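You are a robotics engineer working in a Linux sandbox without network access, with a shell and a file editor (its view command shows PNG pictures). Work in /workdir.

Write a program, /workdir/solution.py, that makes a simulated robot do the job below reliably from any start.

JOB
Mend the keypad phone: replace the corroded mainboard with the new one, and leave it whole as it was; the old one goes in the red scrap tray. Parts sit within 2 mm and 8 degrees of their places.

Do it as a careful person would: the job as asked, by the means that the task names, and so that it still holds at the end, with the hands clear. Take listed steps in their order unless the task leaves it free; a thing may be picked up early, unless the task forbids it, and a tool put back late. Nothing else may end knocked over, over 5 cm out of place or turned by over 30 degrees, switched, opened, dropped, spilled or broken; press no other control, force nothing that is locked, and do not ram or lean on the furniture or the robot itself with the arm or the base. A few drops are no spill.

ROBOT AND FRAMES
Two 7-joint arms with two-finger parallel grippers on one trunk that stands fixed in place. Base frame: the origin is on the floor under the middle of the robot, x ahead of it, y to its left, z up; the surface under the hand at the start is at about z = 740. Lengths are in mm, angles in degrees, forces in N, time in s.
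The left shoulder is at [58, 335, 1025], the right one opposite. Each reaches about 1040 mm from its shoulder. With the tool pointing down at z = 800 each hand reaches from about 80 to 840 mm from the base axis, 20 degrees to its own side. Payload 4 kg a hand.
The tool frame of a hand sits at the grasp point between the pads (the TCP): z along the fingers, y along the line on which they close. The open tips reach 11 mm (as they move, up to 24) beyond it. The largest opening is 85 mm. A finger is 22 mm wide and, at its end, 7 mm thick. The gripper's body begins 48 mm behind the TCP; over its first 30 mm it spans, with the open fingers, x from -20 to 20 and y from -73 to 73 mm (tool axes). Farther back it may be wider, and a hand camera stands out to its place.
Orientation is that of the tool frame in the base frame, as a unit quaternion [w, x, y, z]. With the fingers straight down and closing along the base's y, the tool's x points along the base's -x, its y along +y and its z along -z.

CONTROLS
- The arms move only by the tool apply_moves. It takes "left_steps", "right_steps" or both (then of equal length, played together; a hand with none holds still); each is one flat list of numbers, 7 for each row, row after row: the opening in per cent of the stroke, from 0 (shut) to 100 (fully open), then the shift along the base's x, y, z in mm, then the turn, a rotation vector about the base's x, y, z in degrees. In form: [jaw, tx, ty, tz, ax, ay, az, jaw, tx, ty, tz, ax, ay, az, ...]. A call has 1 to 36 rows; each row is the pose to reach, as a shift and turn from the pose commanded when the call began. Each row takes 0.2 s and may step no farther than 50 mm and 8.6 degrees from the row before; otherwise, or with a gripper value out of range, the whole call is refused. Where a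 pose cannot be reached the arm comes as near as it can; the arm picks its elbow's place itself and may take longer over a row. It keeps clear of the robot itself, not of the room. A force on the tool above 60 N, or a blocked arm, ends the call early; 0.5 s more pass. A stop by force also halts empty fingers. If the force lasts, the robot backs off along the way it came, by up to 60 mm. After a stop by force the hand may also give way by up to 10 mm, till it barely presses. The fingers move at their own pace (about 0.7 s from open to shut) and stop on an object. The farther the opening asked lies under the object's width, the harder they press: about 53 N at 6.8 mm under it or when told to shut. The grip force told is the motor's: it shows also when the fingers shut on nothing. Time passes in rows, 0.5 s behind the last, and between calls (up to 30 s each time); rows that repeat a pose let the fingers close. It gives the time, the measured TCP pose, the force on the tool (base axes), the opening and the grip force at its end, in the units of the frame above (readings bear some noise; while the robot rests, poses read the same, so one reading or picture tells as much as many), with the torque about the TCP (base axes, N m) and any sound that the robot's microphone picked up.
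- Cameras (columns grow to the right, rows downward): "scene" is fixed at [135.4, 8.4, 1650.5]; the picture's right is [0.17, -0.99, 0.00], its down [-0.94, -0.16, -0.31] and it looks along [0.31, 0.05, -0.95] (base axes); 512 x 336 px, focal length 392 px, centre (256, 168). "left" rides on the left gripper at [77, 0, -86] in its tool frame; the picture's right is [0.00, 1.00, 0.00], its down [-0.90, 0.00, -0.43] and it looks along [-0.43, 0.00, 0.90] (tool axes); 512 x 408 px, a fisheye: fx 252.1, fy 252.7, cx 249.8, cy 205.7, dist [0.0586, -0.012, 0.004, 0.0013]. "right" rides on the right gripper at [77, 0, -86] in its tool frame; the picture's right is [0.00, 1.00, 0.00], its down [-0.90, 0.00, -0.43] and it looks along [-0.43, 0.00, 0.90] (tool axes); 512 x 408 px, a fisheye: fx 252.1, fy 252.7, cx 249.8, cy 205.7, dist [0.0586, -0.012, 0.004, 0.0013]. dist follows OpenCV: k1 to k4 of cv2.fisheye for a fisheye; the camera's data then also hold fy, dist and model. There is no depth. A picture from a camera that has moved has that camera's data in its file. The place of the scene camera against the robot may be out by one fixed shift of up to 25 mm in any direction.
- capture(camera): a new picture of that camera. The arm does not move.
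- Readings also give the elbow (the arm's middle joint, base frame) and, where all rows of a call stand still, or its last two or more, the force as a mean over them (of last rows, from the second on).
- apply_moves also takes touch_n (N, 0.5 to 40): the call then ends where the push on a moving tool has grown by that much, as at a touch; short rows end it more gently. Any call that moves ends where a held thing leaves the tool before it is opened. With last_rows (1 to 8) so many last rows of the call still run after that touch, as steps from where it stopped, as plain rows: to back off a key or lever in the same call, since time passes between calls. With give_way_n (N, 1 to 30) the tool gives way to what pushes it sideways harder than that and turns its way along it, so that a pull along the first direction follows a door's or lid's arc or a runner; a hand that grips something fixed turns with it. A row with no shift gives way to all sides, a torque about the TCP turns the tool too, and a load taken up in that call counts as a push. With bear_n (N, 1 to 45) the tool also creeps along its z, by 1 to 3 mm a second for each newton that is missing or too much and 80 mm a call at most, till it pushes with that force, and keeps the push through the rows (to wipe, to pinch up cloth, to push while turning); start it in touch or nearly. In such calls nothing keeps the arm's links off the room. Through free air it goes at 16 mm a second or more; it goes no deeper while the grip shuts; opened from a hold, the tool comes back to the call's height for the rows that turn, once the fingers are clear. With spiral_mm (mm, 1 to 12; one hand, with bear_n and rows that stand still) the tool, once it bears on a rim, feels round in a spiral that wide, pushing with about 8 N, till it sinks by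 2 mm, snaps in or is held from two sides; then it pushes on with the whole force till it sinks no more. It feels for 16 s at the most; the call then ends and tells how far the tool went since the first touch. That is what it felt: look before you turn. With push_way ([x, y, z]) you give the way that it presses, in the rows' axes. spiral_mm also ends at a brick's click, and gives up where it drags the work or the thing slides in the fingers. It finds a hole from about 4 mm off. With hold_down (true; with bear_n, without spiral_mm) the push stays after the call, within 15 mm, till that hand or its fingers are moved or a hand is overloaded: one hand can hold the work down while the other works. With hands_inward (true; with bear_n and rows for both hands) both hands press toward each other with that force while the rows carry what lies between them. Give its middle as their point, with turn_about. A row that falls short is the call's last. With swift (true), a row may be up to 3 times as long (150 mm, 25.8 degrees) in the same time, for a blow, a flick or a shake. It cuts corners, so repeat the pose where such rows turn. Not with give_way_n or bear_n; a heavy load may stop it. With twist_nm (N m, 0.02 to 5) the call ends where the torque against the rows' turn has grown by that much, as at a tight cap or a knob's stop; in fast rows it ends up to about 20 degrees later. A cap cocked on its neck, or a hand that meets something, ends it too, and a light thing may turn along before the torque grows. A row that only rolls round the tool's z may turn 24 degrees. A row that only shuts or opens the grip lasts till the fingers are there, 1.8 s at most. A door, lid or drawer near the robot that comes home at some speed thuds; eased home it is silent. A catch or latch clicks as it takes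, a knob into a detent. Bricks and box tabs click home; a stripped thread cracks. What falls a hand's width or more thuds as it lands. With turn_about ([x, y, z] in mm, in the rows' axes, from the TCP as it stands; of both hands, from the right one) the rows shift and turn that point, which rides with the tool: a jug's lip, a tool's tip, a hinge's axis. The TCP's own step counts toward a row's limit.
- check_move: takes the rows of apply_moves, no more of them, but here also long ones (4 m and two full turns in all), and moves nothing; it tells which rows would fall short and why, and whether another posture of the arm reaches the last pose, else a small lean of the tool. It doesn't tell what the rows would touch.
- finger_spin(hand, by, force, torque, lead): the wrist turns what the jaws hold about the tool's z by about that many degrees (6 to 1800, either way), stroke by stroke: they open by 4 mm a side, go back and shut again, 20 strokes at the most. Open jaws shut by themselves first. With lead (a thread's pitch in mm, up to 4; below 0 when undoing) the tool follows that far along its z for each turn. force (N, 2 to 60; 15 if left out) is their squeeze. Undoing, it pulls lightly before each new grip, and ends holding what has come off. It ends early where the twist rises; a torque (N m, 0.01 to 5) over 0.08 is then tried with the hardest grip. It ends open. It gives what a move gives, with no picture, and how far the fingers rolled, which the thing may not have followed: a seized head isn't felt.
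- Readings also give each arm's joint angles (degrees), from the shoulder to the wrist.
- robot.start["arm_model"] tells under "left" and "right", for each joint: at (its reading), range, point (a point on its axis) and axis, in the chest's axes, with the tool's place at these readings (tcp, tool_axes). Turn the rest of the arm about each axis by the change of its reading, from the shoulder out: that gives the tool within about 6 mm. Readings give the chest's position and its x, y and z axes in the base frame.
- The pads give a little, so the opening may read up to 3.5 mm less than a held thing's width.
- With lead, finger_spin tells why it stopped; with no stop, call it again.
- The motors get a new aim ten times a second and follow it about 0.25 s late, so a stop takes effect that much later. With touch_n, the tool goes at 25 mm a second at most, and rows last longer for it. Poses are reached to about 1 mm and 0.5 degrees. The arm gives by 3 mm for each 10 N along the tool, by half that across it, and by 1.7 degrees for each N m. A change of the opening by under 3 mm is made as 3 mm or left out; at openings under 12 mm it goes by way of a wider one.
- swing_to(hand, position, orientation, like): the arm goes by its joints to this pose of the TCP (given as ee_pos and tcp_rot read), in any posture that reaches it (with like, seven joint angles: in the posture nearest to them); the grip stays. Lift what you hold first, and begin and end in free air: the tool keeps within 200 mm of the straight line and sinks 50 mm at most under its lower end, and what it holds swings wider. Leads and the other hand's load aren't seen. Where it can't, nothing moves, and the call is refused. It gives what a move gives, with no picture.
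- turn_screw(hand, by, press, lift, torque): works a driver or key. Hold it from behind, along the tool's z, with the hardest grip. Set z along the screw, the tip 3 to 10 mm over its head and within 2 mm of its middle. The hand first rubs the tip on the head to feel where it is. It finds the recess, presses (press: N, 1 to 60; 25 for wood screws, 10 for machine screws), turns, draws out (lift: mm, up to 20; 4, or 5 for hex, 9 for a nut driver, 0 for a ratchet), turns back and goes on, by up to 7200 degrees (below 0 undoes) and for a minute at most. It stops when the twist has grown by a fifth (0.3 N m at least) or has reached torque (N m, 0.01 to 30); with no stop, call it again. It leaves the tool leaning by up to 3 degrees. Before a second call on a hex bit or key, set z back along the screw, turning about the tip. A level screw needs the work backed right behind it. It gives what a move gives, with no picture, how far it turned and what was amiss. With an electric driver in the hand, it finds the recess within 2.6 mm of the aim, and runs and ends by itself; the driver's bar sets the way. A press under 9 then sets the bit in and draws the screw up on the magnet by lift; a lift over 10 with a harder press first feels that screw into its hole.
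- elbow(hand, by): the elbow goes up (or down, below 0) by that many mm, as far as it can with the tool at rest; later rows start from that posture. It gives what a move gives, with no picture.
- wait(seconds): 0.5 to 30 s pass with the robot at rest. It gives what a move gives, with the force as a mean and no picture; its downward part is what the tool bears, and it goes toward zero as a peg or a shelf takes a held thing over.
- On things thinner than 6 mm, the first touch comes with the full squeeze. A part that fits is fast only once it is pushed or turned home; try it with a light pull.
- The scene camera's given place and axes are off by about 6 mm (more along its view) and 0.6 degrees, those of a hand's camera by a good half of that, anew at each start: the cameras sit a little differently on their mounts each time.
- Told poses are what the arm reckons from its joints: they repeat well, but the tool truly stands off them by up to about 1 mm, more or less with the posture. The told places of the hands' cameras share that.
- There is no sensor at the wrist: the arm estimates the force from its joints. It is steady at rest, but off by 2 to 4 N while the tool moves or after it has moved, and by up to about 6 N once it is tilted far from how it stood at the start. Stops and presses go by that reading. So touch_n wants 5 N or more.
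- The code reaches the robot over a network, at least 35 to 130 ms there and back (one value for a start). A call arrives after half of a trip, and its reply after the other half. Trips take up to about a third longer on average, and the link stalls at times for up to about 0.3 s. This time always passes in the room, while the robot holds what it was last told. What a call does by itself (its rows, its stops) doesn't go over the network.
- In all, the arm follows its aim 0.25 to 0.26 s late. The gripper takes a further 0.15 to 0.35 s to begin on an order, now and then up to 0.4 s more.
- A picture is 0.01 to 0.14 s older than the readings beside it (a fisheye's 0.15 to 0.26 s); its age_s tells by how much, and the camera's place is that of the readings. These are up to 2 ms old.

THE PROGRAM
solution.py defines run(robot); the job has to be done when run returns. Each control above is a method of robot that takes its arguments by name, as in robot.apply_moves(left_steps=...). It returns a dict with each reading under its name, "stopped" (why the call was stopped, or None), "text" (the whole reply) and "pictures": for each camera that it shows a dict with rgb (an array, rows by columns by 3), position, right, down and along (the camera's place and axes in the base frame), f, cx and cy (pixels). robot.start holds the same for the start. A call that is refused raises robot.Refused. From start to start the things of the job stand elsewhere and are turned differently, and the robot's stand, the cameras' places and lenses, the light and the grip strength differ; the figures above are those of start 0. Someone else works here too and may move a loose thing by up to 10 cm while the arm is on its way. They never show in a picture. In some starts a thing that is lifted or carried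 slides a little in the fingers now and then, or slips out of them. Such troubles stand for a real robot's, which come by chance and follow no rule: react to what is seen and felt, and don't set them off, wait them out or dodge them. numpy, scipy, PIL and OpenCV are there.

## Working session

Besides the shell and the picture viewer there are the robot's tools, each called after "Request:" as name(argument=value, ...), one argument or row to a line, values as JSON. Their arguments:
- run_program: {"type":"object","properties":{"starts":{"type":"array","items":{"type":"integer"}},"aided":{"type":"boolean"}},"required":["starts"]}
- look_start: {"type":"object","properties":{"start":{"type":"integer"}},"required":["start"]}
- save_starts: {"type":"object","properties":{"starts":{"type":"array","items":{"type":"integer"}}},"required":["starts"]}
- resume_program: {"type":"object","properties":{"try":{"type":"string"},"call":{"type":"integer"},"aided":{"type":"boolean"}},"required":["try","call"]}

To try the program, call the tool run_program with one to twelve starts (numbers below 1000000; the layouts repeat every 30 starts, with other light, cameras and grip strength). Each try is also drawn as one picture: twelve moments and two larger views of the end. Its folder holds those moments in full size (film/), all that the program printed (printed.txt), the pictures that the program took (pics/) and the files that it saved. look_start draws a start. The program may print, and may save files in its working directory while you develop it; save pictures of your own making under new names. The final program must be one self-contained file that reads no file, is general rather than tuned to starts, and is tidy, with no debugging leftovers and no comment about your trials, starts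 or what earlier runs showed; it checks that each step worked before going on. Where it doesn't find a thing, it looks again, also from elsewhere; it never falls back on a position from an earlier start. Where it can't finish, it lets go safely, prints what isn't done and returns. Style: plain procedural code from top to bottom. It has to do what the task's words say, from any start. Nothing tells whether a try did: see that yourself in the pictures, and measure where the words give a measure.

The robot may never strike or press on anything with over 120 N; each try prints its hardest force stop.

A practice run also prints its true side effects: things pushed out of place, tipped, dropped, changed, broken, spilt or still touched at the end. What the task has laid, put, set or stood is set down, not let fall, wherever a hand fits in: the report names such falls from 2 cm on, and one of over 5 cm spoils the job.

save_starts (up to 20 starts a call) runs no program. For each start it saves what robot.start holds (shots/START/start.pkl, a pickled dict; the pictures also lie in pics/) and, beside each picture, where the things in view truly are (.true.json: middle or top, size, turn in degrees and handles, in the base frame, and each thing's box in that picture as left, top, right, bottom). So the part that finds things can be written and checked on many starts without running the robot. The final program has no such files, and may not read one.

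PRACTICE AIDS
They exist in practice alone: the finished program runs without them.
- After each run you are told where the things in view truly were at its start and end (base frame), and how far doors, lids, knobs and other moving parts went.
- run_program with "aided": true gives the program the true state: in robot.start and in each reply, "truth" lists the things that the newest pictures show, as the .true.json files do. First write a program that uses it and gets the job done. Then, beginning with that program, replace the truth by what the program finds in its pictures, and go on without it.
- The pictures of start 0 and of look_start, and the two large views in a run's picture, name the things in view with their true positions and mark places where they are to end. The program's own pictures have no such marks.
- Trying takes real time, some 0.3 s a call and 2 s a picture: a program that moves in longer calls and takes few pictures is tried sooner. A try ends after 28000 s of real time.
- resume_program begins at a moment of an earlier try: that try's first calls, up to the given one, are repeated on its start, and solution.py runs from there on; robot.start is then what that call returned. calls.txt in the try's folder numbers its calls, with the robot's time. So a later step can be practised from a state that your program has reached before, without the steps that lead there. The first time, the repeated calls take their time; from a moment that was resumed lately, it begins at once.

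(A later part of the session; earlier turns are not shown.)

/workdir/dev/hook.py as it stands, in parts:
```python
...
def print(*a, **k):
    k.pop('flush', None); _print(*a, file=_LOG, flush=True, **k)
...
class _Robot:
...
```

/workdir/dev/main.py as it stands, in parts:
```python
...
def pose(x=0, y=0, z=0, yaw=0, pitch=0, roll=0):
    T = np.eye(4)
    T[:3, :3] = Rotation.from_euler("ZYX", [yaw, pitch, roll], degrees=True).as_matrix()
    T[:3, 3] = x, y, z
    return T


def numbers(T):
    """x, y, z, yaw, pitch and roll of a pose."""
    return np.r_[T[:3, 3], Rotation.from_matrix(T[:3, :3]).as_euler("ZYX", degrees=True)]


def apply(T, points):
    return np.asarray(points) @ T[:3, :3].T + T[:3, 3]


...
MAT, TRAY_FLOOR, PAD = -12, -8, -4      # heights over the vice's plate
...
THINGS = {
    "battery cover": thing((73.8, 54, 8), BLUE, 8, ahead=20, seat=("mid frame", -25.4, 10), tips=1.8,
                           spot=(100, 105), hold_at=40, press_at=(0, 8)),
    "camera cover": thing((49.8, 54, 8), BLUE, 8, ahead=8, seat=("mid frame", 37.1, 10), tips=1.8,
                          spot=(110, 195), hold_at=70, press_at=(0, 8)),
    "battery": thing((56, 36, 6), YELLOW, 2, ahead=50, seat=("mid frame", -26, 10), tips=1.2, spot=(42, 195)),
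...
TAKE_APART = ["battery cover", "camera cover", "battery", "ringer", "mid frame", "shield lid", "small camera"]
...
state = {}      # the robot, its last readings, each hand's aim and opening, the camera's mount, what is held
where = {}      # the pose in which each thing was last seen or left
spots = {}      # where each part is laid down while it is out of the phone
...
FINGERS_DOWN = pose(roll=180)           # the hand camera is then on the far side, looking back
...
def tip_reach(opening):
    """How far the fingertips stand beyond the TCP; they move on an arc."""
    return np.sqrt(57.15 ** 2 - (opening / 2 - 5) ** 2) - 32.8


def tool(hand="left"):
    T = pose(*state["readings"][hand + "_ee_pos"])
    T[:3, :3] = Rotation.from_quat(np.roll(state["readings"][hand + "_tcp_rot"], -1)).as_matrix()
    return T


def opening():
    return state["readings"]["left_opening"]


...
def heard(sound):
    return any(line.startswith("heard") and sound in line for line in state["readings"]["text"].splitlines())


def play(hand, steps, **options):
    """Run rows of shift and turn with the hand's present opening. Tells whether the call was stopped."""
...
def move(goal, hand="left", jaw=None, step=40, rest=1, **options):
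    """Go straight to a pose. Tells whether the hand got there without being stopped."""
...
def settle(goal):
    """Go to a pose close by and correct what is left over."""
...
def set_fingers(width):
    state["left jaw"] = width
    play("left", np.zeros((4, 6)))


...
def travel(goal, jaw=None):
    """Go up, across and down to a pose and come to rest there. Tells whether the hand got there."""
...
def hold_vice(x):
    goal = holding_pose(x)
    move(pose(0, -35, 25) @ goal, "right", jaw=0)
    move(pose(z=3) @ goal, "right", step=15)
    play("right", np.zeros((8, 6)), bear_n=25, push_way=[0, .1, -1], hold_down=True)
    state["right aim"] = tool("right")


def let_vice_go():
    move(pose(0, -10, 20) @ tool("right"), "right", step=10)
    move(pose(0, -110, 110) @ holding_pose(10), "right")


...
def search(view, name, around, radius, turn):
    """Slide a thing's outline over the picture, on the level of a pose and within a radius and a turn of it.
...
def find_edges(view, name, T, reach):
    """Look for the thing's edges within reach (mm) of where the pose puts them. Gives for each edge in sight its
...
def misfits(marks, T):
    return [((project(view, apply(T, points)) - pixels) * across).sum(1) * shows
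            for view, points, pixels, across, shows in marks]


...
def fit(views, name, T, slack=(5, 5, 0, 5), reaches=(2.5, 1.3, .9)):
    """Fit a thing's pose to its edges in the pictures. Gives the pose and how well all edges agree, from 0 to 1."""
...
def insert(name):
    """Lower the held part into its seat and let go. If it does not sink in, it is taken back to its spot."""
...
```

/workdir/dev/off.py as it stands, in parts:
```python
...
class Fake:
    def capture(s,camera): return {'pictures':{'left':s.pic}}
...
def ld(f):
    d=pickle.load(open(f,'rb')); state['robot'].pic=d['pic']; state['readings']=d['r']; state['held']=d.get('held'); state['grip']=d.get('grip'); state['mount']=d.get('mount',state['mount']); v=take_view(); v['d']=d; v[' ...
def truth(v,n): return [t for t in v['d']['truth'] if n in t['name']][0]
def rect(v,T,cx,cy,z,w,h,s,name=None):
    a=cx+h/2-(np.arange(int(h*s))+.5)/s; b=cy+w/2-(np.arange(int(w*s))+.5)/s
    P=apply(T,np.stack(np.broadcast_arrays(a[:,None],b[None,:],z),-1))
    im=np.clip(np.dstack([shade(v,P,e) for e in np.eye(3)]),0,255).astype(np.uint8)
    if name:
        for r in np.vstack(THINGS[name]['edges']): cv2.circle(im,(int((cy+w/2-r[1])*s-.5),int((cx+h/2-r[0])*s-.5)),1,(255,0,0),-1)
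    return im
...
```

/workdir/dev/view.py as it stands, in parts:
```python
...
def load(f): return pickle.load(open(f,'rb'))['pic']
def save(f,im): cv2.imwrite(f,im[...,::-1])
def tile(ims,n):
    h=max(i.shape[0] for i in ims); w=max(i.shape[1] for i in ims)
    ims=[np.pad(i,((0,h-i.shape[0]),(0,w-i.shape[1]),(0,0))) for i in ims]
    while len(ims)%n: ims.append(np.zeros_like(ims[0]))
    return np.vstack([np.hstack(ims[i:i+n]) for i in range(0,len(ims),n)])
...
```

```bash
cd /workdir; cut -c1-420 runs/030_start9/log.txt; for s in 0 15; do echo == $s; grep -v "look.* ok " runs/030_start$s/log.txt | cut -c1-420 | head -40; done
```

```text
    25 calibrated q 1.00 [ 2.6 -5.9 -7.   0.3  0.1  0.3] [379.7  64.6 758.5  -0.3   0.    0. ] err  -0.3  -0.4 z  0.5 yaw -0.3 tilt 0
    28 v006 look vice          ok s 0.66 q 1.00 d [-0.1 -0.2 -0. ] lvl 0.0 err  -0.5  -0.6 z  0.5 yaw -0.3 tilt 0
    30 v007 look battery cover ok s 0.94 q 1.00 d [-0.1 -0.2  0.1] lvl 15.0 err  -0.9  -0.7 z  0.5 yaw -0.2 tilt 0
<2N 0.03Nm r0.0 z36.9><2N 0.38Nm r0.0 z36.9><2N 0.37Nm r0.0 z36.9><2N 0.65Nm r-0.1 z36.9><2N 0.96Nm r-0.2 z37.1><2N 0.96Nm r-0.2 z37.1><2N -0.13Nm r-2.7 z40.0 POP>
    65      picked battery cover grip [ 0.6  0.  22.7] tips 2.8 op 53.9 g 43.9 q 1.00
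    74      release battery cover lvl -11.8
    79 v009 look battery cover ok s 0.99 q 1.00 d [ 0.8 -0.8 -0.4] lvl -12.0 err   0.0  -0.7 z  0.5 yaw -0.7 tilt 0
    80 v010 look vice          ok s 0.85 q 1.00 d [0.1 1.  0.3] lvl 0.0 err  -0.4  -0.6 z  0.5 yaw -0.0 tilt 0
    82 v011 look camera cover  ok s 0.98 q 1.00 d [ 0.3 -0.1 -0.2] lvl 15.0 err   0.1  -0.7 z  0.5 yaw -0.2 tilt 0
<1N 0.12Nm r0.1 z36.4><1N 0.20Nm r0.1 z36.5><1N 0.42Nm r0.0 z36.4><1N 0.62Nm r-0.1 z36.4><2N -0.10Nm r-1.7 z39.1 POP>
   105      picked camera cover grip [-0.3  0.  21.9] tips 2.0 op 53.9 g 44.2 q 1.00
   114      release camera cover lvl -11.9
   120 v013 look camera cover  ok s 0.98 q 1.00 d [ 0.5 -0.5  0.3] lvl -12.0 err  -0.9  -0.4 z  0.5 yaw -0.0 tilt 0
   122 v014 look vice          ok s 0.83 q 1.00 d [0.5 0.6 0.2] lvl 0.0 err   0.1   0.0 z  0.5 yaw  0.2 tilt 0
   123 v015 look battery       ok s 0.99 q 1.00 d [ 0.6 -0.4 -0.3] lvl 15.0 err   0.7  -0.5 z  0.5 yaw -0.1 tilt 0
   131      picked battery grip [ 0.   0.  24.3] tips 1.5 op 36.0 g 24.4 q 1.00
   140      release battery lvl -11.8
   146 v017 look battery       ok s 0.99 q 1.00 d [ 0.1 -0.6  0.4] lvl -12.0 err  -0.3  -0.3 z  0.5 yaw  0.1 tilt 0
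   148 v018 look vice          ok s 0.67 q 1.00 d [-0.2 -0.2  0. ] lvl 0.0 err  -0.0  -0.2 z  0.5 yaw  0.2 tilt 0
   150 v019 look ringer        ok s 0.83 q 1.00 d [ 0.2  0.6 -0.2] lvl 15.0 err   0.2  -0.5 z  0.5 yaw -0.1 tilt 0
   158      picked ringer grip [ 0.1  0.  25. ] tips 0.8 op 18.0 g 24.6 q 1.00
   167      release ringer lvl -12.1
   172 v021 look ringer        ok s 0.57 q 1.00 d [ 0.  -0.2 -0.4] lvl -12.0 err  -0.4  -0.6 z  0.5 yaw  0.3 tilt 0
   174 v022 look vice          ok s 0.66 q 1.00 d [ 0.2  0.2 -0. ] lvl 0.0 err   0.1  -0.0 z  0.5 yaw  0.2 tilt 0
   176 v023 look mid frame     ok s 0.97 q 0.90 d [ 0.1 -0.4 -0. ] lvl 5.0 err   0.3  -0.4 z  0.5 yaw  0.2 tilt 0
<2N -0.02Nm r0.0 z27.8><2N 0.22Nm r-0.1 z27.8><2N 0.19Nm r-0.1 z27.8><2N 0.54Nm r-0.2 z27.8><2N 0.82Nm r-0.3 z27.8><-0N 0.80Nm r-0.6 z27.9><-4N 0.75Nm r-0.7 z27.9><-3N 0.74Nm r-1.4 z28.2><1N -0.04Nm r-3.9 z33.0 POP>
   206      picked mid frame grip [ 0.1  0.  23.2] tips 3.3 op 53.9 g 44.1 q 1.00
   216      release mid frame lvl -10.9
   220 v025 look mid frame     ok s 0.99 q 1.00 d [ 0.3 -0.5  0.4] lvl -12.0 err  -0.7  -0.2 z  0.5 yaw  0.1 tilt 0
   223 v026 look vice          ok s 0.97 q 1.00 d [0.1 0.7 0.2] lvl 0.0 err  -0.7  -0.4 z  0.5 yaw -0.6 tilt 0
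   225 v027 look shield lid    ok s 0.93 q 0.94 d [-0.1  0.2  0.5] lvl 9.0 err  -0.9  -0.3 z  0.5 yaw -0.1 tilt 0
   234      picked shield lid grip [ 0.1  0.  24. ] tips 0.4 op 28.1 g 24.6 q 1.00
   242      release shield lid lvl -11.7
   247 v029 look shield lid    ok s 0.99 q 1.00 d [ 1.1 -0.9 -0.4] lvl -12.0 err   0.3  -0.5 z  0.5 yaw  0.3 tilt 0
   249 v030 look vice          ok s 0.97 q 1.00 d [-0.2 -0.1  0. ] lvl 0.0 err  -0.9  -0.5 z  0.5 yaw -0.6 tilt 0
   250 v031 look small camera  ok s 0.91 q 0.82 d [ 0.1 -0.2 -0.4] lvl 9.0 err  -0.8  -0.4 z  0.5 yaw -1.1 tilt 0
   262      picked small camera grip [ 0.2  0.  25.2] tips 0.9 op 9.9 g 26.8 q 1.00
   270      release small camera lvl -12.4
   276 v033 look small camera  ok s 0.91 q 1.00 d [ 0.6 -0.7 -0.2] lvl -12.0 err  -0.2  -1.1 z  0.5 yaw -0.5 tilt 0
   277 v034 look vice          ok s 0.97 q 1.00 d [ 0.3 -0.4  0. ] lvl 0.0 err  -0.6  -0.9 z  0.5 yaw -0.6 tilt 0
   279 v035 look old board     ok s 0.87 q 0.93 d [ 0.1 -0.3 -0. ] lvl 7.4 err  -0.5  -1.2 z -0.1 yaw -0.6 tilt 0
   287      picked old board grip [ 0.   0.  19.5] tips -1.9 op 46.1 g 25.3 q 1.00
   294 v037 look tray          ok s 0.65 q 1.00 d [-0.4 -2.8 -0.2] lvl -12.0 err  -0.2  -0.6 z  0.5 yaw -0.2 tilt 0
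   301      release old board lvl -6.5
   306 v038 look old board     ok s 0.97 q 1.00 d [ 0.6 -0.4 -0.1] lvl -8.0 err   0.4  -0.0 z  0.5 yaw -0.3 tilt 0
   308 v039 look tray          ok s 0.69 q 1.00 d [ 0.  -0.1  0. ] lvl -12.0 err  -0.2  -0.8 z  0.5 yaw -0.2 tilt 0
   310 v040 look new board     ok s 0.87 q 0.86 d [ 1.8  0.3 -0.2] lvl -4.0 err  -0.0  -1.0 z  0.5 yaw -0.2 tilt 0
   322      picked new board grip [ 0.   0.  18.8] tips -2.7 op 46.1 g 21.4 q 0.86
   324 v041 look vice          ok s 0.51 q 1.00 d [ 0.2  0.  -0. ] lvl 0.0 err  -0.5  -0.9 z  0.5 yaw -0.6 tilt 0
   341      wiggle new board [ 0.5 -0.3  1.5] -> [-0.1  0.1  0.6] F [-0.8, 0.1, 0.6]
   341      release new board lvl 8.0
   346 v042 look vice          ok s 0.97 q 1.00 d [-0.4  0.1 -0. ] lvl 0.0 err  -0.9  -0.7 z  0.5 yaw -0.7 tilt 0
   347 v043 look new board     ok s 0.95 q 1.00 d [ 1.  -0.3  0.1] lvl 7.4 err   0.1  -1.0 z -0.1 yaw -0.6 tilt 0
   349 v044 look small camera  ok s 0.79 q 1.00 d [ 0.1 -0.2 -0.4] lvl -12.0 err  -0.1  -1.3 z  0.5 yaw -0.8 tilt 0
   364      picked small camera grip [ 0.2  0.  24.9] tips 0.6 op 9.9 g 28.1 q 1.00
   366 v045 look vice          ok s 0.62 q 1.00 d [ 0.5 -0.1  0. ] lvl 0.0 err  -0.4  -0.9 z  0.5 yaw -0.7 tilt 0
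   384      wiggle small camera [0.2 0.3 0.2] -> [0.2 0.5 0.1] F [-1.8, 0.3, 3.5]
   384      release small camera lvl 9.1
   388 v046 look vice          ok s 0.97 q 1.00 d [-0.2 -0.2  0. ] lvl 0.0 err  -0.6  -1.1 z  0.5 yaw -0.6 tilt 0
   390 v047 look small camera  ok s 0.77 q 1.00 d [-0.3  1.  -1.8] lvl 9.0 err   0.0  -1.1 z  0.5 yaw -0.4 tilt 10
   392 v048 look shield lid    ok s 0.99 q 1.00 d [-0.1 -0.2 -0.4] lvl -12.0 err   0.1  -0.6 z  0.5 yaw -0.1 tilt 0
   407      picked shield lid grip [-0.   0.  23.6] tips -0.1 op 28.1 g 24.7 q 1.00
   409 v049 look vice          ok s 0.52 q 1.00 d [0.1 0.3 0. ] lvl 0.0 err  -0.6  -0.8 z  0.5 yaw -0.6 tilt 0
   425      wiggle shield lid [ 0.1 -0.7  0.6] -> [-0.2  0.2  0.4] F [-1.0, 0.0, 3.5]
   425      release shield lid lvl 9.4
   429 v050 look vice          ok s 0.97 q 1.00 d [-0.2 -0.1 -0. ] lvl 0.0 err  -0.8  -0.8 z  0.5 yaw -0.7 tilt 0
   431 v051 look shield lid    ok s 0.96 q 0.73 d [-0.9  1.3 -0.2] lvl 9.0 err  -0.8   0.0 z  0.5 yaw -0.8 tilt 0
   434 v052 look mid frame     ok s 1.00 q 1.00 d [ 0.1 -0.5 -0. ] lvl -12.0 err  -0.7  -0.6 z  0.5 yaw  0.1 tilt 0
The mid frame: the fingers did not come down beside it.
   445 v053 look mid frame     ok s 1.00 q 1.00 d [-0.2  0.2 -0. ] lvl -12.0 err  -0.9  -0.5 z  0.5 yaw  0.1 tilt 0
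The mid frame: the fingers did not come down beside it.
   457 v054 look mid frame     ok s 1.00 q 1.00 d [0.3 0.2 0. ] lvl -12.0 err  -0.6  -0.2 z  0.5 yaw  0.1 tilt 0
The mid frame: the fingers did not come down beside it.
   468 v055 look mid frame     ok s 1.00 q 1.00 d [ 0.1 -0.  -0. ] lvl -12.0 err  -0.5  -0.2 z  0.5 yaw  0.1 tilt 0
The mid frame: the fingers did not come down beside it.
   479 v056 look mid frame     ok s 1.00 q 1.00 d [0.  0.2 0. ] lvl -12.0 err  -0.5  -0.1 z  0.5 yaw  0.1 tilt 0
The mid frame: the fingers did not come down beside it.
   489 v057 look mid frame     ok s 1.00 q 1.00 d [-0.2  0.1 -0. ] lvl -12.0 err  -0.7   0.0 z  0.5 yaw  0.1 tilt 0
The mid frame: the fingers did not come down beside it.
   500 v058 look mid frame     ok s 0.99 q 1.00 d [ 0.1 -0.4  0. ] lvl -12.0 err  -0.6  -0.4 z  0.5 yaw  0.1 tilt 0
The mid frame: the fingers did not come down beside it.
Stopped: the mid frame could not be brought to its place. Not done: fit the mid frame, fit the ringer, fit the battery, fit the camera cover, fit the battery cover.
   509 end
== 0
    25 calibrated q 1.00 [ 0.5  2.4 -1.5 -0.1  0.2 -0.5] [430.3 114.4 758.5   0.1   0.    0. ] err   0.3  -0.6 z  0.5 yaw  0.1 tilt 0
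<1N 0.53Nm r0.1 z35.6><1N 0.83Nm r0.1 z35.6><1N 0.80Nm r0.1 z35.6><1N 1.08Nm r0.0 z35.6><2N 0.04Nm r-2.2 z38.7 POP>
    59      picked battery cover grip [ 0.   0.  21.4] tips 1.4 op 53.9 g 51.5 q 1.00
    67      release battery cover lvl -12.1
<2N 0.42Nm r0.2 z35.9><1N 0.66Nm r0.1 z35.9><1N 0.93Nm r-0.1 z35.9><1N 1.12Nm r-0.1 z35.9><2N 0.28Nm r-2.3 z38.8 POP>
   100      picked camera cover grip [-0.5  0.  21.4] tips 1.4 op 53.9 g 52.1 q 1.00
   109      release camera cover lvl -11.9
   125      picked battery grip [ 0.3  0.  24.2] tips 1.3 op 36.0 g 20.3 q 1.00
   134      release battery lvl -11.8
   153      picked ringer grip [ 0.2  0.  24.9] tips 0.7 op 17.8 g 21.0 q 1.00
   162      release ringer lvl -12.2
<1N 0.28Nm r0.1 z27.8><1N 0.32Nm r0.1 z27.8><1N 0.89Nm r-0.0 z27.8><1N 1.22Nm r-0.1 z27.9><-0N 0.50Nm r-0.3 z27.9><-3N 1.16Nm r-0.6 z28.3><-3N 1.05Nm r-0.6 z28.3><-4N 1.22Nm r-1.3 z28.6><-4N 1.23Nm r-1.3 z28.6><-3N 1.21Nm r-1.8 z28.7><-3N 1.22Nm r-2.4 z29.0><-2N 1.21Nm r-2.4 z29.0><-2N 1.20Nm r-3.0 z29.2><-3N 1.13Nm r-3.6 z29.5><-3N 1.14Nm r-3.6 z29.5>   202    STOPPED stopped in row 3 (left hand): the held thing lef
<-2N 0.32Nm r-6.1 z34.6>The mid frame: it slipped out of the fingers.
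   209 v025 look mid frame     NO s 0.58 q 0.13 d [ 2.2  1.3 -3.5] lvl -12.0 err   3.6   5.2 z -16.6 yaw -3.7 tilt 0
The mid frame is not where it was; searching.
   214 v027 look mid frame     NO s 0.99 q 0.33 d [-0.1  1.2  0. ] lvl 9.6 err  -0.2  -1.2 z  5.0 yaw -0.1 tilt 0
   216 v028 look mid frame     NO s 0.93 q 0.19 d [0.6 1.  0.1] lvl 15.5 err  -1.1   0.1 z 10.9 yaw -0.0 tilt 0
   217 v029 look mid frame     NO s 0.86 q 0.28 d [ 0.3  0.8 -0.2] lvl 0.5 err   1.8  -0.0 z -4.1 yaw -0.3 tilt 0
The mid frame: the fingers did not get hold of it.
   238 v034 look mid frame     NO s 0.98 q 0.41 d [-0.2 -1.3 -0.5] lvl 9.0 err   0.2  -1.2 z  4.6 yaw -0.2 tilt 0
The mid frame is not where it was; searching.
   244 v036 look mid frame     NO s 0.99 q 0.43 d [ 0.9  0.1 -0.4] lvl 9.2 err  -0.3  -1.3 z  4.7 yaw -0.1 tilt 0
   245 v037 look mid frame     NO s 0.96 q 0.19 d [ 0.   1.4 -0.3] lvl 15.2 err  -1.1  -0.0 z 10.5 yaw  0.0 tilt 0
   246 v038 look mid frame     NO s 0.77 q 0.24 d [ 1.1  0.3 -2.1] lvl 0.2 err   1.5  -1.1 z -4.3 yaw -1.8 tilt 0
<1N 0.48Nm r-6.0 z27.7><1N 0.70Nm r-6.0 z27.7><2N 1.33Nm r-6.1 z27.8><0N 1.14Nm r-6.2 z27.8><-0N 1.32Nm r-6.3 z28.0><-0N 1.32Nm r-6.4 z28.0><-0N 1.45Nm r-6.8 z28.2>   275    STOPPED stopped in row 3 (left hand): the held thing left the tool; the commanded pose is now the measured one
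<1N 0.36Nm r-9.2 z33.1>The mid frame: it slipped out of the fingers.
   283 v042 look mid frame     NO s 0.62 q 0.11 d [ 3.4 -0.4 -3.9] lvl -12.0 err   3.9   4.6 z -16.4 yaw -3.6 tilt 0
The mid frame is not where it was; searching.
The mid frame: the fingers did not get hold of it.
The mid frame: the fingers did not get hold of it.
   324    STOPPED stopped in row 3 (left hand): the held thing left the tool; the commanded pose is now the measured one
The mid frame: the fingers did not get hold of it.
   339    STOPPED stopped in row 4 (left hand): the held thing left the tool; the commanded pose is now the measured one
The mid frame: the fingers did not get hold of it.
Stopped: the mid frame could not be brought to its place. Not done: take out the mid frame, take out the shield lid, take out the small camera, put the old board in the scrap tray, fit the new board, fit the small camera, fit the shield lid, fit the mid frame, fit the ringer, fit the battery, fit the camera cover, fit the battery cover.
   345 end
== 15
    26 calibrated q 1.00 [ 0.8 -3.1 -3.7  0.  -0.2 -0.5] [429.8 164.6 757.7   0.2   0.    0. ] err  -0.2  -0.4 z -0.3 yaw  0.2 tilt 0
<2N 0.08Nm r-0.5 z37.2 POP>
    52      picked battery cover grip [-0.3  0.  21.6] tips 1.7 op 54.0 g 50.6 q 1.00
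    61      release battery cover lvl -11.7
<1N 0.27Nm r-0.1 z37.0><1N 0.28Nm r-0.1 z37.1><1N 0.52Nm r-0.2 z37.1><1N 0.52Nm r-0.2 z37.1><1N 0.90Nm r-0.3 z37.1><0N 0.91Nm r-0.3 z37.1><-0N 1.16Nm r-0.6 z37.0><0N 0.27Nm r-3.3 z39.7 POP>
    97      picked camera cover grip [-0.   0.  22.5] tips 2.6 op 54.0 g 50.4 q 1.00
   106      release camera cover lvl -11.6
   124      picked battery grip [-0.1  0.  24. ] tips 1.2 op 35.9 g 19.8 q 1.00
   133      release battery lvl -12.1
   152      picked ringer grip [ 0.3  0.  24.8] tips 0.6 op 18.1 g 19.4 q 1.00
   161      release ringer lvl -11.9
<1N 0.38Nm r-0.2 z27.5><1N 0.46Nm r-0.2 z27.5><1N 0.63Nm r-0.2 z27.5><0N 0.95Nm r-0.5 z27.5><0N 1.23Nm r-0.6 z27.5><-1N 1.16Nm r-0.8 z27.6><-1N 1.14Nm r-0.8 z27.6><-4N 1.13Nm r-1.1 z28.1><-4N 1.20Nm r-1.7 z28.2><-3N 1.27Nm r-2.1 z28.4><-0N 0.01Nm r-4.5 z30.5 POP>
   198      picked mid frame grip [ 0.4  0.  23. ] tips 3.1 op 54.0 g 50.3 q 1.00
   198    STOPPED stopped in row 8 (left hand): the held thing left the tool; the commanded pose is now the measured one
The mid frame: it slipped out of the fingers.
   202 v025 look mid frame     NO s 0.33 q 0.25 d [ -2.6 -13.5 -12.5] lvl -12.0 err   3.0  22.7 z -0.2 yaw -8.2 tilt 4
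The mid frame is not where it was; searching.
   207 v027 look mid frame     NO s 0.98 q 0.24 d [ 0.1 -1.9  1.5] lvl -3.6 err  -0.6  -1.3 z  8.0 yaw  0.9 tilt 4
   208 v028 look mid frame     NO s 0.89 q 0.45 d [1.  0.7 1.4] lvl -11.6 err   0.6  -0.3 z  0.0 yaw  0.8 tilt 4
   210 v029 look mid frame     NO s 0.64 q 0.32 d [-4.9 -0.6  2. ] lvl -3.6 err  47.3  -4.1 z  8.1 yaw  1.4 tilt 4
   216 v031 look mid frame     NO s 0.97 q 0.19 d [-0.3 -2.3  1.5] lvl -2.9 err  -0.8   0.9 z  8.8 yaw -0.7 tilt 4
The mid frame: the fingers did not come down beside it.
The mid frame: the fingers did not come down beside it.
The mid frame: the fingers did not come down beside it.
The mid frame: the fingers did not come down beside it.
The mid frame: the fingers did not come down beside it.
The mid frame: the fingers did not come down beside it.
Stopped: the mid frame could not be brought to its place. Not done: take out the mid frame, take out the shield lid, take out the small camera, put the old board in the scrap tray, fit the new board, fit the small camera, fit the shield lid, fit the mid frame, fit the ringer, fit the battery, fit the camera cover, fit the battery cover.
   278 end
```

```bash
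cd /workdir; for s in 1 2 26; do echo == $s; grep -v "look.* ok .*tilt 0$" runs/030_start$s/log.txt | grep -v "did not come down\|release\|picked" | cut -c1-520 | head -30; done; sed -n 1,6p runs/030_start0/calls.txt | cut -c1-200; grep -c . runs/030_start0/calls.txt; grep "look mid" runs/030_start0/log.txt | head -1
```

```text
== 1
    24 calibrated q 1.00 [-1.1  0.1  2.9  0.1 -0.1 -0.4] [379.8 164.3 758.7   0.1   0.    0. ] err  -0.2  -0.7 z  0.7 yaw  0.1 tilt 0
<2N 0.20Nm r0.0 z36.2><2N 0.48Nm r-0.1 z36.2><2N 0.50Nm r-0.1 z36.2><0N 0.07Nm r-1.6 z38.5 POP>
<2N 0.04Nm r-0.0 z36.4><2N 0.36Nm r-0.1 z36.4><2N 0.51Nm r-0.2 z36.4><2N 0.70Nm r-0.2 z36.4><2N 0.77Nm r-0.5 z36.3><1N 0.93Nm r-0.8 z36.4><1N 0.87Nm r-0.9 z36.3><2N 0.04Nm r-3.0 z39.2 POP>
   101    STOPPED stopped in row 10 (left hand): the held thing left the tool; the commanded pose is now the measured one
The camera cover: it slipped out of the fingers.
   120    STOPPED stopped in row 7 (left hand): the held thing left the tool; the commanded pose is now the measured one
The battery: it slipped out of the fingers.
   124 v017 look battery       NO s 0.20 q 0.06 d [-11.4 -10.3  -2.7] lvl -12.0 err  -0.1  13.3 z  0.7 yaw -0.4 tilt 0
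The battery is not where it was; searching.
<2N 0.16Nm r-0.2 z27.9><2N 0.31Nm r-0.2 z27.9><1N 0.46Nm r-0.2 z27.9><0N 0.59Nm r-0.5 z27.9><-2N 0.46Nm r-0.6 z28.0><-4N 1.03Nm r-0.8 z28.0><2N 0.01Nm r-2.9 z31.3 POP>
   348      wiggle new board [-0.2 -0.3  1. ] -> [-0.1  0.9  0.1] F [0.9, 2.6, 2.1]
   385      wiggle small camera [-0.4 -0.1  0.4] -> [-0.1  0.4  0.2] F [2.7, 2.0, 5.0]
   424      wiggle shield lid [-0.5 -0.7  0.2] -> [-0.6 -0.2  0. ] F [1.2, 2.5, 6.2]
   430 v054 look shield lid    NO s 0.95 q 0.32 d [-1.3  1.6  0. ] lvl 9.0 err  -0.4   1.1 z  0.7 yaw -0.3 tilt 0
The shield lid is not where it was; searching.
   435 v056 look shield lid    NO s 0.82 q 0.24 d [-0.9  1.   0.3] lvl 0.0 err  -0.8   0.4 z -8.3 yaw  0.0 tilt 0
Stopped: the mid frame could not be brought to its place. Not done: fit the mid frame, fit the ringer, fit the battery, fit the camera cover, fit the battery cover.
   511 end
== 2
    25 calibrated q 1.00 [ 1.2  0.7 -1.6 -0.3  0.   0.1] [430.3 164.3 758.6  -0.    0.    0. ] err   0.3  -0.7 z  0.6 yaw -0.0 tilt 0
<0N 0.05Nm r-0.1 z35.9><0N 0.16Nm r-0.1 z35.9><1N 0.00Nm r-1.1 z37.7 POP>
<0N 0.13Nm r0.2 z36.4><1N 0.40Nm r0.0 z36.4><1N 0.44Nm r0.0 z36.4><2N 0.52Nm r-0.1 z36.4><2N 0.71Nm r-0.2 z36.3><0N -0.10Nm r-2.5 z38.7 POP>
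<-0N 0.33Nm r-0.0 z27.6><-0N 0.34Nm r-0.0 z27.6><1N 0.85Nm r-0.1 z27.6><0N 1.01Nm r-0.3 z27.7><2N 0.83Nm r-0.6 z27.8><-0N 0.35Nm r-0.7 z27.9><-0N 0.71Nm r-1.0 z27.9><-0N 0.93Nm r-1.3 z28.0><1N 0.89Nm r-1.7 z28.0><-2N -0.07Nm r-3.7 z30.9 POP>
   304 v038 look old board     NO s 0.94 q 0.00 d [-0.6 -0.   0.1] lvl -4.0 err  -0.5  -1.1 z  4.6 yaw -0.0 tilt 0
The old board is not where it was; searching.
   311 v040 look old board     NO s 0.94 q 0.00 d [-1.9 -0.3  0.1] lvl -4.0 err  -0.4  -1.3 z  4.6 yaw -0.0 tilt 0
   312 v041 look old board     NO s 0.83 q 0.30 d [1.8 0.5 0. ] lvl -12.0 err   0.4  -0.5 z -3.4 yaw -0.1 tilt 0
   346 v047 look new board     NO s 0.02 q 0.00 d [-14. -14.   0.] lvl -4.0 err  83.7 107.9 z  0.6 yaw  0.0 tilt 1
The new board is not where it was; searching.
   352 v049 look new board     NO s 0.52 q 0.30 d [ 2.7 -2.2  0.7] lvl 0.0 err  48.6 235.9 z  4.6 yaw  0.7 tilt 1
   353 v050 look new board     NO s 0.69 q 0.26 d [-1.   2.2  0.8] lvl 9.0 err  47.7 234.7 z 13.6 yaw  0.8 tilt 1
   354 v051 look new board     NO s 0.35 q -0.00 d [-1.5  3.8  0.8] lvl 15.0 err  47.2 233.5 z 19.6 yaw  0.8 tilt 1
   361 v053 look new board     NO s 0.65 q 0.22 d [-0.9 -0.5  0.8] lvl 9.0 err  47.7 235.0 z 13.6 yaw  0.8 tilt 1
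   362 v054 look new board     NO s 0.52 q 0.27 d [ 2.7 -0.8  0.7] lvl 0.0 err  48.6 236.1 z  4.6 yaw  0.7 tilt 1
   369 v056 look new board     NO s 0.45 q -0.00 d [ 0.5 -0.8 -0.1] lvl -12.0 err  15.6  -2.3 z -7.4 yaw -0.1 tilt 1
   370 v057 look new board     ok s 0.97 q 1.00 d [-1.8 -0.4  0.1] lvl -4.0 err   0.7  -0.5 z  0.6 yaw  0.1 tilt 1
   399      wiggle new board [ 0.4 -0.5  1.2] -> [-0.1  0.5  0.1] F [0.4, 2.5, 0.3]
   436      wiggle small camera [-0.   0.3 -0.9] -> [ 0.2 -0.  -1. ] F [0.1, 1.5, 5.6]
   444      wiggle small camera [ 0.2 -0.  -1. ] -> [ 0.4 -0.1 -1.1] F [-1.9, 2.4, 13.5]
   452      wiggle small camera [ 0.4 -0.2 -1. ] -> [ 0.5 -0.3 -1.1] F [-3.1, 1.6, 19.2]
   460      wiggle small camera [ 0.6 -0.3 -1.1] -> [ 0.9 -0.5 -1.1] F [-3.2, 2.4, 24.8]
The small camera: it did not go into its seat.
   507      wiggle small camera [-0.  -0.   0.3] -> [-0.1  0.1  0.3] F [0.9, 0.9, 0.0]
   545      wiggle shield lid [ 0.6  0.  -0.2] -> [-0.1  0.2 -0.3] F [-0.2, -0.1, 2.5]
Stopped: the mid frame could not be brought to its place. Not done: fit the mid frame, fit the ringer, fit the battery, fit the camera cover, fit the battery cover.
   625 end
== 26
    26 calibrated q 1.00 [ 3.4  0.9 -7.6 -0.2  0.3 -0.1] [479.5 164.1 758.9   0.2   0.    0. ] err  -0.5  -0.9 z  0.9 yaw  0.2 tilt 0
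    30 v007 look battery cover NO s 0.89 q 0.32 d [-0.2  0.5  0.1] lvl 15.0 err  -1.2  -0.4 z  0.9 yaw  0.3 tilt 0
The battery cover is not where it was; searching.
    36 v009 look battery cover NO s 0.96 q 0.32 d [0.  0.4 0.1] lvl 15.0 err  -0.9  -0.5 z  0.9 yaw  0.2 tilt 0
    37 v010 look battery cover NO s 0.91 q 0.00 d [1.5 1.6 0.2] lvl 9.0 err  -0.4   0.7 z -5.1 yaw  0.4 tilt 0
    38 v011 look battery cover NO s 0.25 q 0.00 d [-4.9  3.9  0.1] lvl 0.0 err  -6.9   3.0 z -14.1 yaw  0.3 tilt 0
    45 v013 look battery cover NO s 0.95 q 0.32 d [-0.6  0.1  0.1] lvl 15.0 err  -1.3  -0.4 z  0.9 yaw  0.3 tilt 0
    46 v014 look battery cover NO s 0.90 q 0.00 d [-0.1  3.4  0.3] lvl 9.0 err  -0.9   0.9 z -5.1 yaw  0.5 tilt 0
    47 v015 look battery cover NO s 0.25 q 0.00 d [-5.   8.9  0.1] lvl 0.0 err  -6.8   3.5 z -14.1 yaw  0.3 tilt 0
    54 v017 look battery cover NO s 0.86 q 0.00 d [ 1.9 -2.4  0. ] lvl 9.0 err  -0.3  -1.4 z -5.1 yaw  0.2 tilt 0
    55 v018 look battery cover NO s 0.25 q 0.00 d [-4.6 -1.4 -0.1] lvl 0.0 err  -6.9   2.5 z -14.1 yaw  0.1 tilt 0
    57 v019 look battery cover NO s 0.95 q 0.32 d [0.8 0.5 2.8] lvl 15.0 err  -1.4  -0.5 z  0.9 yaw  0.3 tilt 0
<0N 0.58Nm r0.1 z36.2><0N 0.29Nm r-0.6 z38.1 POP>
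<2N 0.27Nm r-0.3 z36.7><2N 0.49Nm r-0.3 z36.7><2N 0.65Nm r-0.5 z36.7><2N 0.69Nm r-0.5 z36.7><2N 1.05Nm r-0.7 z36.7><2N 1.03Nm r-0.7 z36.7><1N 1.16Nm r-1.0 z36.8><3N 0.32Nm r-3.6 z40.1 POP>
<1N -0.07Nm r-0.0 z28.4><0N 0.28Nm r-0.2 z28.4><1N 0.51Nm r-0.3 z28.4><0N 0.97Nm r-0.5 z28.4><0N 0.87Nm r-0.6 z28.1><-0N 0.70Nm r-0.8 z28.2><-0N 0.92Nm r-1.0 z28.3><-0N 1.18Nm r-1.5 z28.5><-1N 1.10Nm r-1.6 z28.6><-0N 1.17Nm r-2.1 z28.7><0N 1.21Nm r-2.8 z28.9><0N 1.13Nm r-2.8 z28.9><1N 0.17Nm r-5.2 z31.6 POP>
   250 v039 look mid frame     NO s 0.99 q 0.20 d [0.2 0.9 0.1] lvl -8.0 err  -0.3   0.2 z  4.9 yaw  0.3 tilt 0
The mid frame is not where it was; searching.
   341 v054 look old board     NO s 0.92 q 0.00 d [-0.7  0.7 -0. ] lvl -4.0 err  -1.5  -0.5 z  4.9 yaw  0.3 tilt 0
The old board is not where it was; searching.
   347 v056 look old board     NO s 0.94 q 0.42 d [ 1.2  0.6 -0. ] lvl -12.0 err  -1.0  -0.7 z -3.1 yaw  0.2 tilt 0
   348 v057 look old board     NO s 0.89 q 0.00 d [ 2.   0.8 -0.1] lvl -4.0 err   2.6  -0.4 z  4.9 yaw  0.2 tilt 0
   371 v060 look tray          NO s 0.65 q 0.37 d [ 0.1 -0.1 -0.1] lvl -12.0 err  -1.6  -0.4 z  0.9 yaw  0.3 tilt 0
The tray is not where it was; searching.
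   388 v065 look new board     NO s 0.02 q 0.00 d [-14.    8.4   8.9] lvl -4.0 err  85.4 128.6 z  0.9 yaw  8.9 tilt 1
The new board is not where it was; searching.
   394 v067 look new board     NO s 0.56 q 0.30 d [2.1 0.5 1.1] lvl 0.0 err  46.9 237.0 z  4.9 yaw  1.1 tilt 1
   395 v068 look new board     NO s 0.52 q 0.02 d [-0.2  3.2  1.3] lvl 9.0 err  46.0 235.4 z 13.9 yaw  1.3 tilt 1
   398 v069 look new board     ok s 0.98 q 1.00 d [-2.4 -1.1  0.5] lvl -4.0 err  -0.9   0.1 z  0.9 yaw  0.5 tilt 1
   426      wiggle new board [ 0.2 -0.1  0.1] -> [0.1 0.4 0.1] F [0.4, -1.0, 4.2]
   464      wiggle small camera [ 0.7 -0.6  0.4] -> [ 0.8 -0.6  0.3] F [-1.8, -1.4, 8.3]
1 0.1 s capture
2 4.7 s swing_to
3 6.9 s apply_moves
4 6.9 s capture
5 10.3 s apply_moves
6 10.4 s capture
266
   170 v023 look mid frame     ok s 0.99 q 1.00 d [-0.2 -0.1 -0. ] lvl 5.0 err   0.2  -0.9 z  0.5 yaw  0.5 tilt 0
```

```bash
cd /workdir; cat > /tmp/a.py <<'E'
import sys; sys.path.insert(0,'dev')
from off import *
ims=[]
for f,n,w,h,s in [('030_start26/v007','battery cover',70,90,5),('030_start1/v054','shield lid',44,44,10),('030_start9/v047','small camera',22,22,20),('030_start9/v031','small camera',22,22,20)]:
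    v=ld(f'runs/{f}.pkl')
    T=v['d']['where'][n]
    T=search(v,n,T,6,15)[0][1]
    T,q=fit([v],n,T)
    mk=find_edges(v,n,T,.9)
    print(q,[(float(np.round(m.mean(),2)),float(np.round(np.mean(np.abs(m)<.8),2)),float(k[4].mean().round(2))) for m,k in zip(misfits(mk,T),mk)])
    ims.append(rect(v,T,0,0,THINGS[n]['size'][2],w,h,s,n))
    if 'small' in n: print(truth(v,'small cam'),truth(v,'new main' if '47' in f else 'corro'))
for f in ['030_start2/v047','030_start2/v048','030_start2/v057']:
    v=ld(f'runs/{f}.pkl'); ims.append(v['d']['pic']['rgb']); print(numbers(v['d']['where']['new board']),[(t['name'],t['centre']) for t in v['d']['truth'] if 'main' in t['name'] and 'centre' in t])
save('/tmp/o.png',tile(ims,4))
E
python /tmp/a.py
```

```text
0.3169872981077807 [(-0.19, 1.0, 1.0), (-0.24, 1.0, 1.0), (-0.94, 0.0, 1.0), (-0.25, 1.0, 1.0)]
0.3169872981077807 [(0.3, 1.0, 1.0), (0.23, 1.0, 1.0), (0.47, 1.0, 1.0), (1.15, 0.0, 1.0)]
1.0 [(-0.09, 1.0, 1.0), (-0.09, 1.0, 1.0), (0.1, 1.0, 1.0), (0.0, 1.0, 1.0), (-0.13, 1.0, 1.0), (0.15, 1.0, 1.0), (0.12, 1.0, 1.0), (0.17, 1.0, 1.0)]
{'name': 'small camera', 'centre': [428.0, 68.0, 771.0], 'size': [10.0, 10.0, 8.0], 'yaw': -91.0, 'tilt': 10, 'foot_top_z': [767.0, 776.0]} {'name': 'new mainboard', 'centre': [381.0, 67.0, 768.0], 'size': [46.0, 112.0, 5.0], 'yaw': -89.0, 'tilt': 0, 'foot_top_z': [766.0, 771.0]}
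0.8177124344467704 [(-0.05, 1.0, 1.0), (-0.07, 1.0, 1.0), (-0.04, 1.0, 1.0), (-0.15, 1.0, 1.0), (-0.73, 0.8, 1.0), (0.49, 1.0, 1.0), (-0.48, 1.0, 1.0), (0.3, 1.0, 1.0)]
{'name': 'small camera', 'centre': [428.0, 67.0, 771.0], 'size': [10.0, 10.0, 8.0], 'yaw': -89.0, 'tilt': 0, 'foot_top_z': [767.0, 775.0]} {'name': 'corroded mainboard', 'centre': [381.0, 67.0, 768.0], 'size': [46.0, 112.0, 5.0], 'yaw': -89.0, 'tilt': 0, 'foot_top_z': [766.0, 771.0]}
[482.67  51.91 754.61   0.     0.     0.  ] [('new mainboard', [385.0, -70.0, 757.0]), ('corroded mainboard', [385.0, -69.0, 752.0])]
[482.67  51.91 754.61   0.     0.     0.  ] [('new mainboard', [385.0, -70.0, 757.0]), ('corroded mainboard', [385.0, -69.0, 752.0])]
[482.67  51.91 754.61   0.     0.     0.  ] [('new mainboard', [385.0, -70.0, 757.0]), ('corroded mainboard', [385.0, -69.0, 752.0])]
```

View /tmp/o.png

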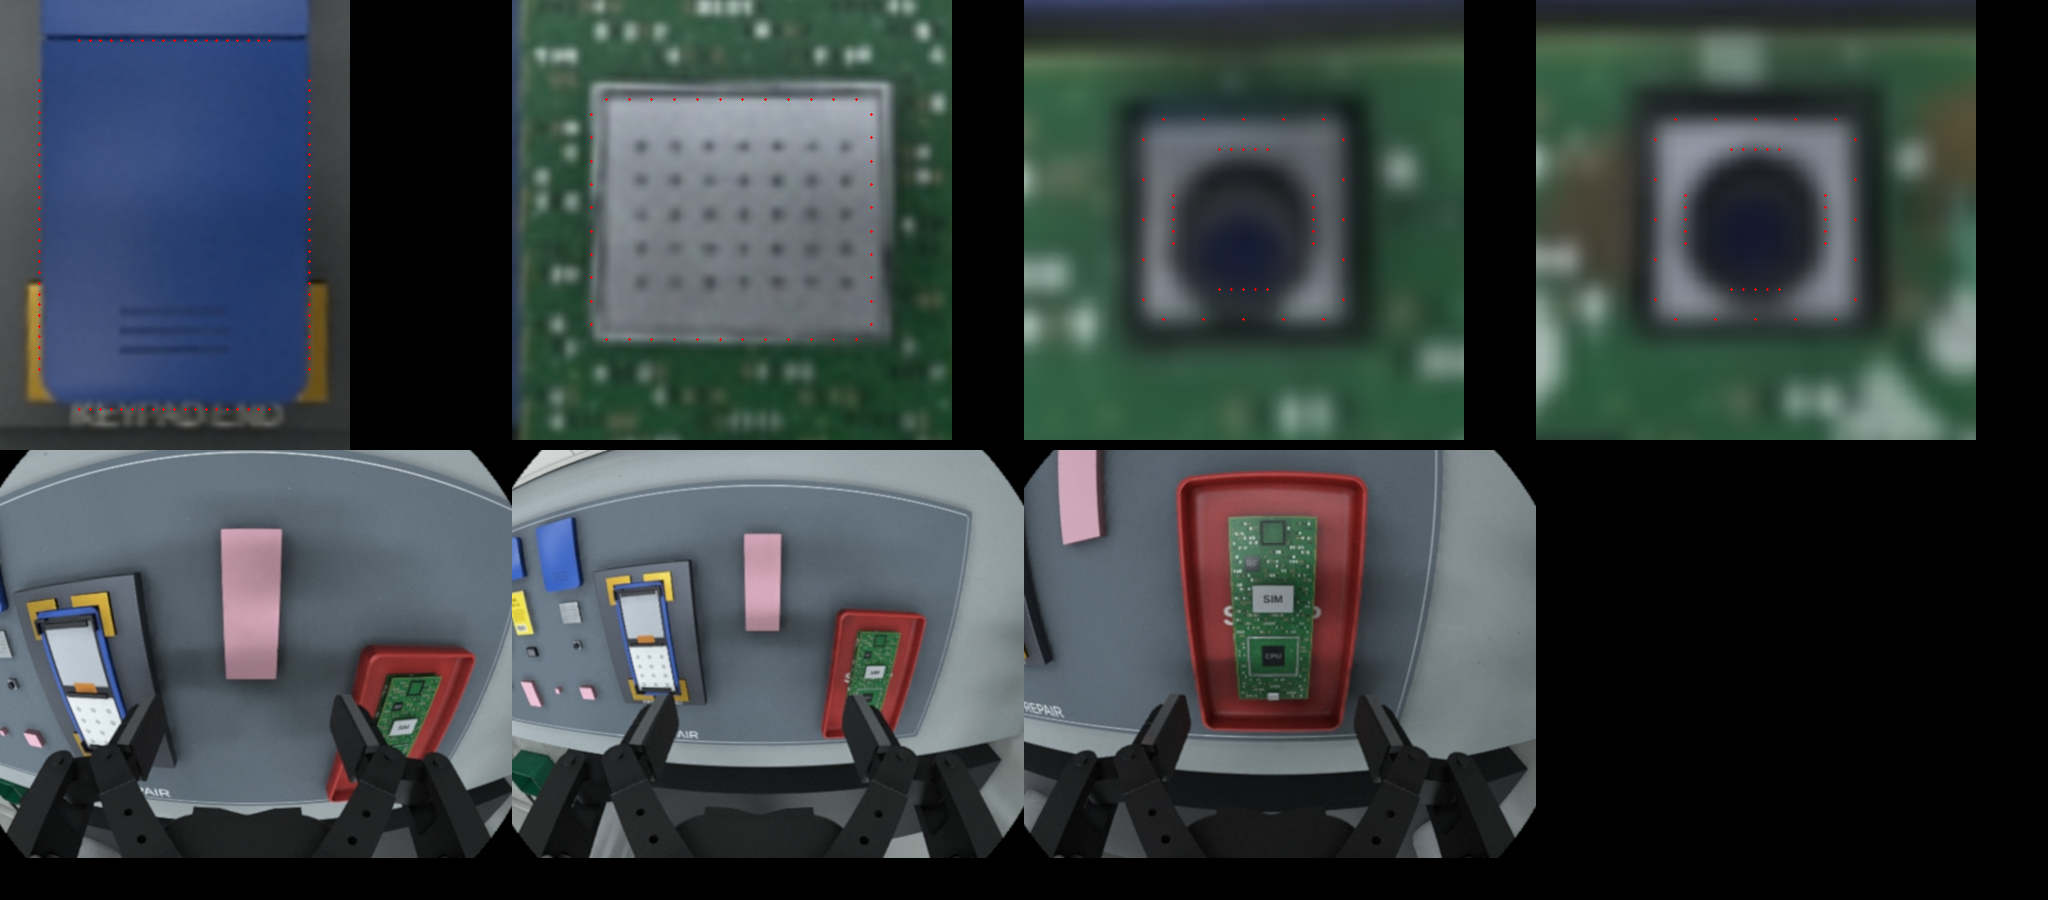

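```bash
cd /workdir; grep -n "tips\|rim" dev/e1[0-7].py | cut -c1-200 | head -30; grep -h "picked\|calib" runs/030_start{1,2,26}/log.txt | grep "lid\|small\|ringer\|calib" | cut -c1-140
```

```text
    24 calibrated q 1.00 [-1.1  0.1  2.9  0.1 -0.1 -0.4] [379.8 164.3 758.7   0.1   0.    0. ] err  -0.2  -0.7 z  0.7 yaw  0.1 tilt 0
   168      picked ringer grip [ 0.1  0.  25.3] tips 1.1 op 18.0 g 15.9 q 1.00
   244      picked shield lid grip [ 0.1  0.  24.1] tips 0.5 op 27.9 g 18.7 q 1.00
   271      picked small camera grip [ 0.1  0.  26.6] tips 2.3 op 8.7 g 37.5 q 1.00
   369      picked small camera grip [ 0.2  0.  24.6] tips 0.3 op 9.9 g 19.3 q 1.00
   406      picked shield lid grip [ 0.6  0.  24. ] tips 0.3 op 27.9 g 19.5 q 1.00
    25 calibrated q 1.00 [ 1.2  0.7 -1.6 -0.3  0.   0.1] [430.3 164.3 758.6  -0.    0.    0. ] err   0.3  -0.7 z  0.6 yaw -0.0 tilt 0
   155      picked ringer grip [-0.1  0.  24.9] tips 0.7 op 18.0 g 18.0 q 1.00
   233      picked shield lid grip [ 0.1  0.  24.3] tips 0.6 op 27.9 g 18.9 q 1.00
   261      picked small camera grip [ 0.3  0.  24.8] tips 0.4 op 9.9 g 18.2 q 1.00
   420      picked small camera grip [-0.3  0.  25.5] tips 1.2 op 9.9 g 29.4 q 1.00
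   488      picked small camera grip [-0.2  0.  24.6] tips 0.3 op 9.9 g 17.9 q 1.00
   529      picked shield lid grip [ 0.5  0.  24.1] tips 0.5 op 27.9 g 18.6 q 1.00
    26 calibrated q 1.00 [ 3.4  0.9 -7.6 -0.2  0.3 -0.1] [479.5 164.1 758.9   0.2   0.    0. ] err  -0.5  -0.9 z  0.9 yaw  0.2 tilt 0
   184      picked ringer grip [-0.1  0.  25. ] tips 0.8 op 17.9 g 18.6 q 1.00
   268      picked shield lid grip [ 0.5  0.  24.5] tips 0.9 op 28.0 g 18.5 q 1.00
   297      picked small camera grip [ 0.7  0.  25. ] tips 0.6 op 9.9 g 28.6 q 1.00
   448      picked small camera grip [ 0.4  0.  25. ] tips 0.7 op 9.9 g 18.6 q 1.00
   485      picked shield lid grip [ 0.1  0.  24.1] tips 0.5 op 28.0 g 18.6 q 1.00
```

```bash
cd /workdir; cat > dev/res.py <<'E'
"""usage: res.py run vNNN exp.py -> builds solution.py = main + hook + restored state + exp; prints the call number"""
import sys,pickle,numpy as np
out={}
for spec in sys.argv[2:]:
    run,v=spec.split(':')
    d=pickle.load(open(f'runs/{run}/{v}.pkl','rb'))
    t=d['r']['time_s']
    calls=[l.split() for l in open(f'runs/{run}/calls.txt')]
    n=[int(c[0]) for c in calls if c[3]=='capture' and float(c[1])>=t-.06][0]
    print(run,v,'time',t,'call',n)
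    out[tuple(d['r']['left_ee_pos'])]=dict(where={k:x.tolist() for k,x in d['where'].items()},mount=d['mount'].tolist())
src=open('dev/main.py').read()+open('dev/hook.py').read()+f'''
SAVED={out!r}
def restore(robot,station="ready"):
    robot=_Robot(robot)
    rd=robot.start
    if "left_ee_pos" not in rd: rd=robot.wait(seconds=.5)
    s=SAVED[min(SAVED,key=lambda k:norm(np.array(k)-rd["left_ee_pos"]))]
    state.update(robot=robot, readings=rd, held=None, station=station, mount=np.array(s["mount"]), snapped=set())
    where.update({{k:np.array(x) for k,x in s["where"].items()}})
    for hand in ("left", "right"):
        state[hand + " aim"], state[hand + " jaw"] = tool(hand), rd[hand + "_opening"]
    spots.update({{name: where["vice"] @ pose(*THINGS[name]["spot"], MAT) for name in TAKE_APART}})
    return robot
'''+open(sys.argv[1]).read()
open('solution.py','w').write(src)
E
cat > dev/x4.py <<'E'
def run(robot):
    robot=restore(robot)
    R=lambda:state['readings']
    def who():
        p=robot.capture(camera='right')['truth']; print('  ',{t['name']:(t['foot_top_z'],t['tilt']) for t in p if t['name'] in('front shell','mid frame','phone vice')})
    V=where['vice']; ROLL=-8
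    # the left fingertip low on the shell, the right one on the frame
    g=V@pose(0,27,1.8)@pose(roll=ROLL)@pose(0,-27.8,tip_reach(55.6))@FINGERS_DOWN
    travel(pose(z=1)@g,63); settle(g); hold_vice(40); set_fingers(47); print(opening(),R()['left_grip_force'],R()['left_wrist_force'],R()['left_wrist_torque'],heard('pop'))
    about=apply(V,(0,27,2))-tool()[:3,3]
    for i in range(14):
        play('left',np.array([[0,0,0,-.4,0,0]]*3),turn_about=about.tolist())
        if heard('pop') or R()['stopped']: break
    print(opening()); who(); state['left aim']=tool(); set_fingers(63); who(); move(pose(z=28)@g,step=5); who(); let_vice_go()
    _print(open('log.txt').read())
E
python dev/res.py dev/x4.py 030_start0:v023
```

```text
030_start0 v023 time 169.9 call 120
```

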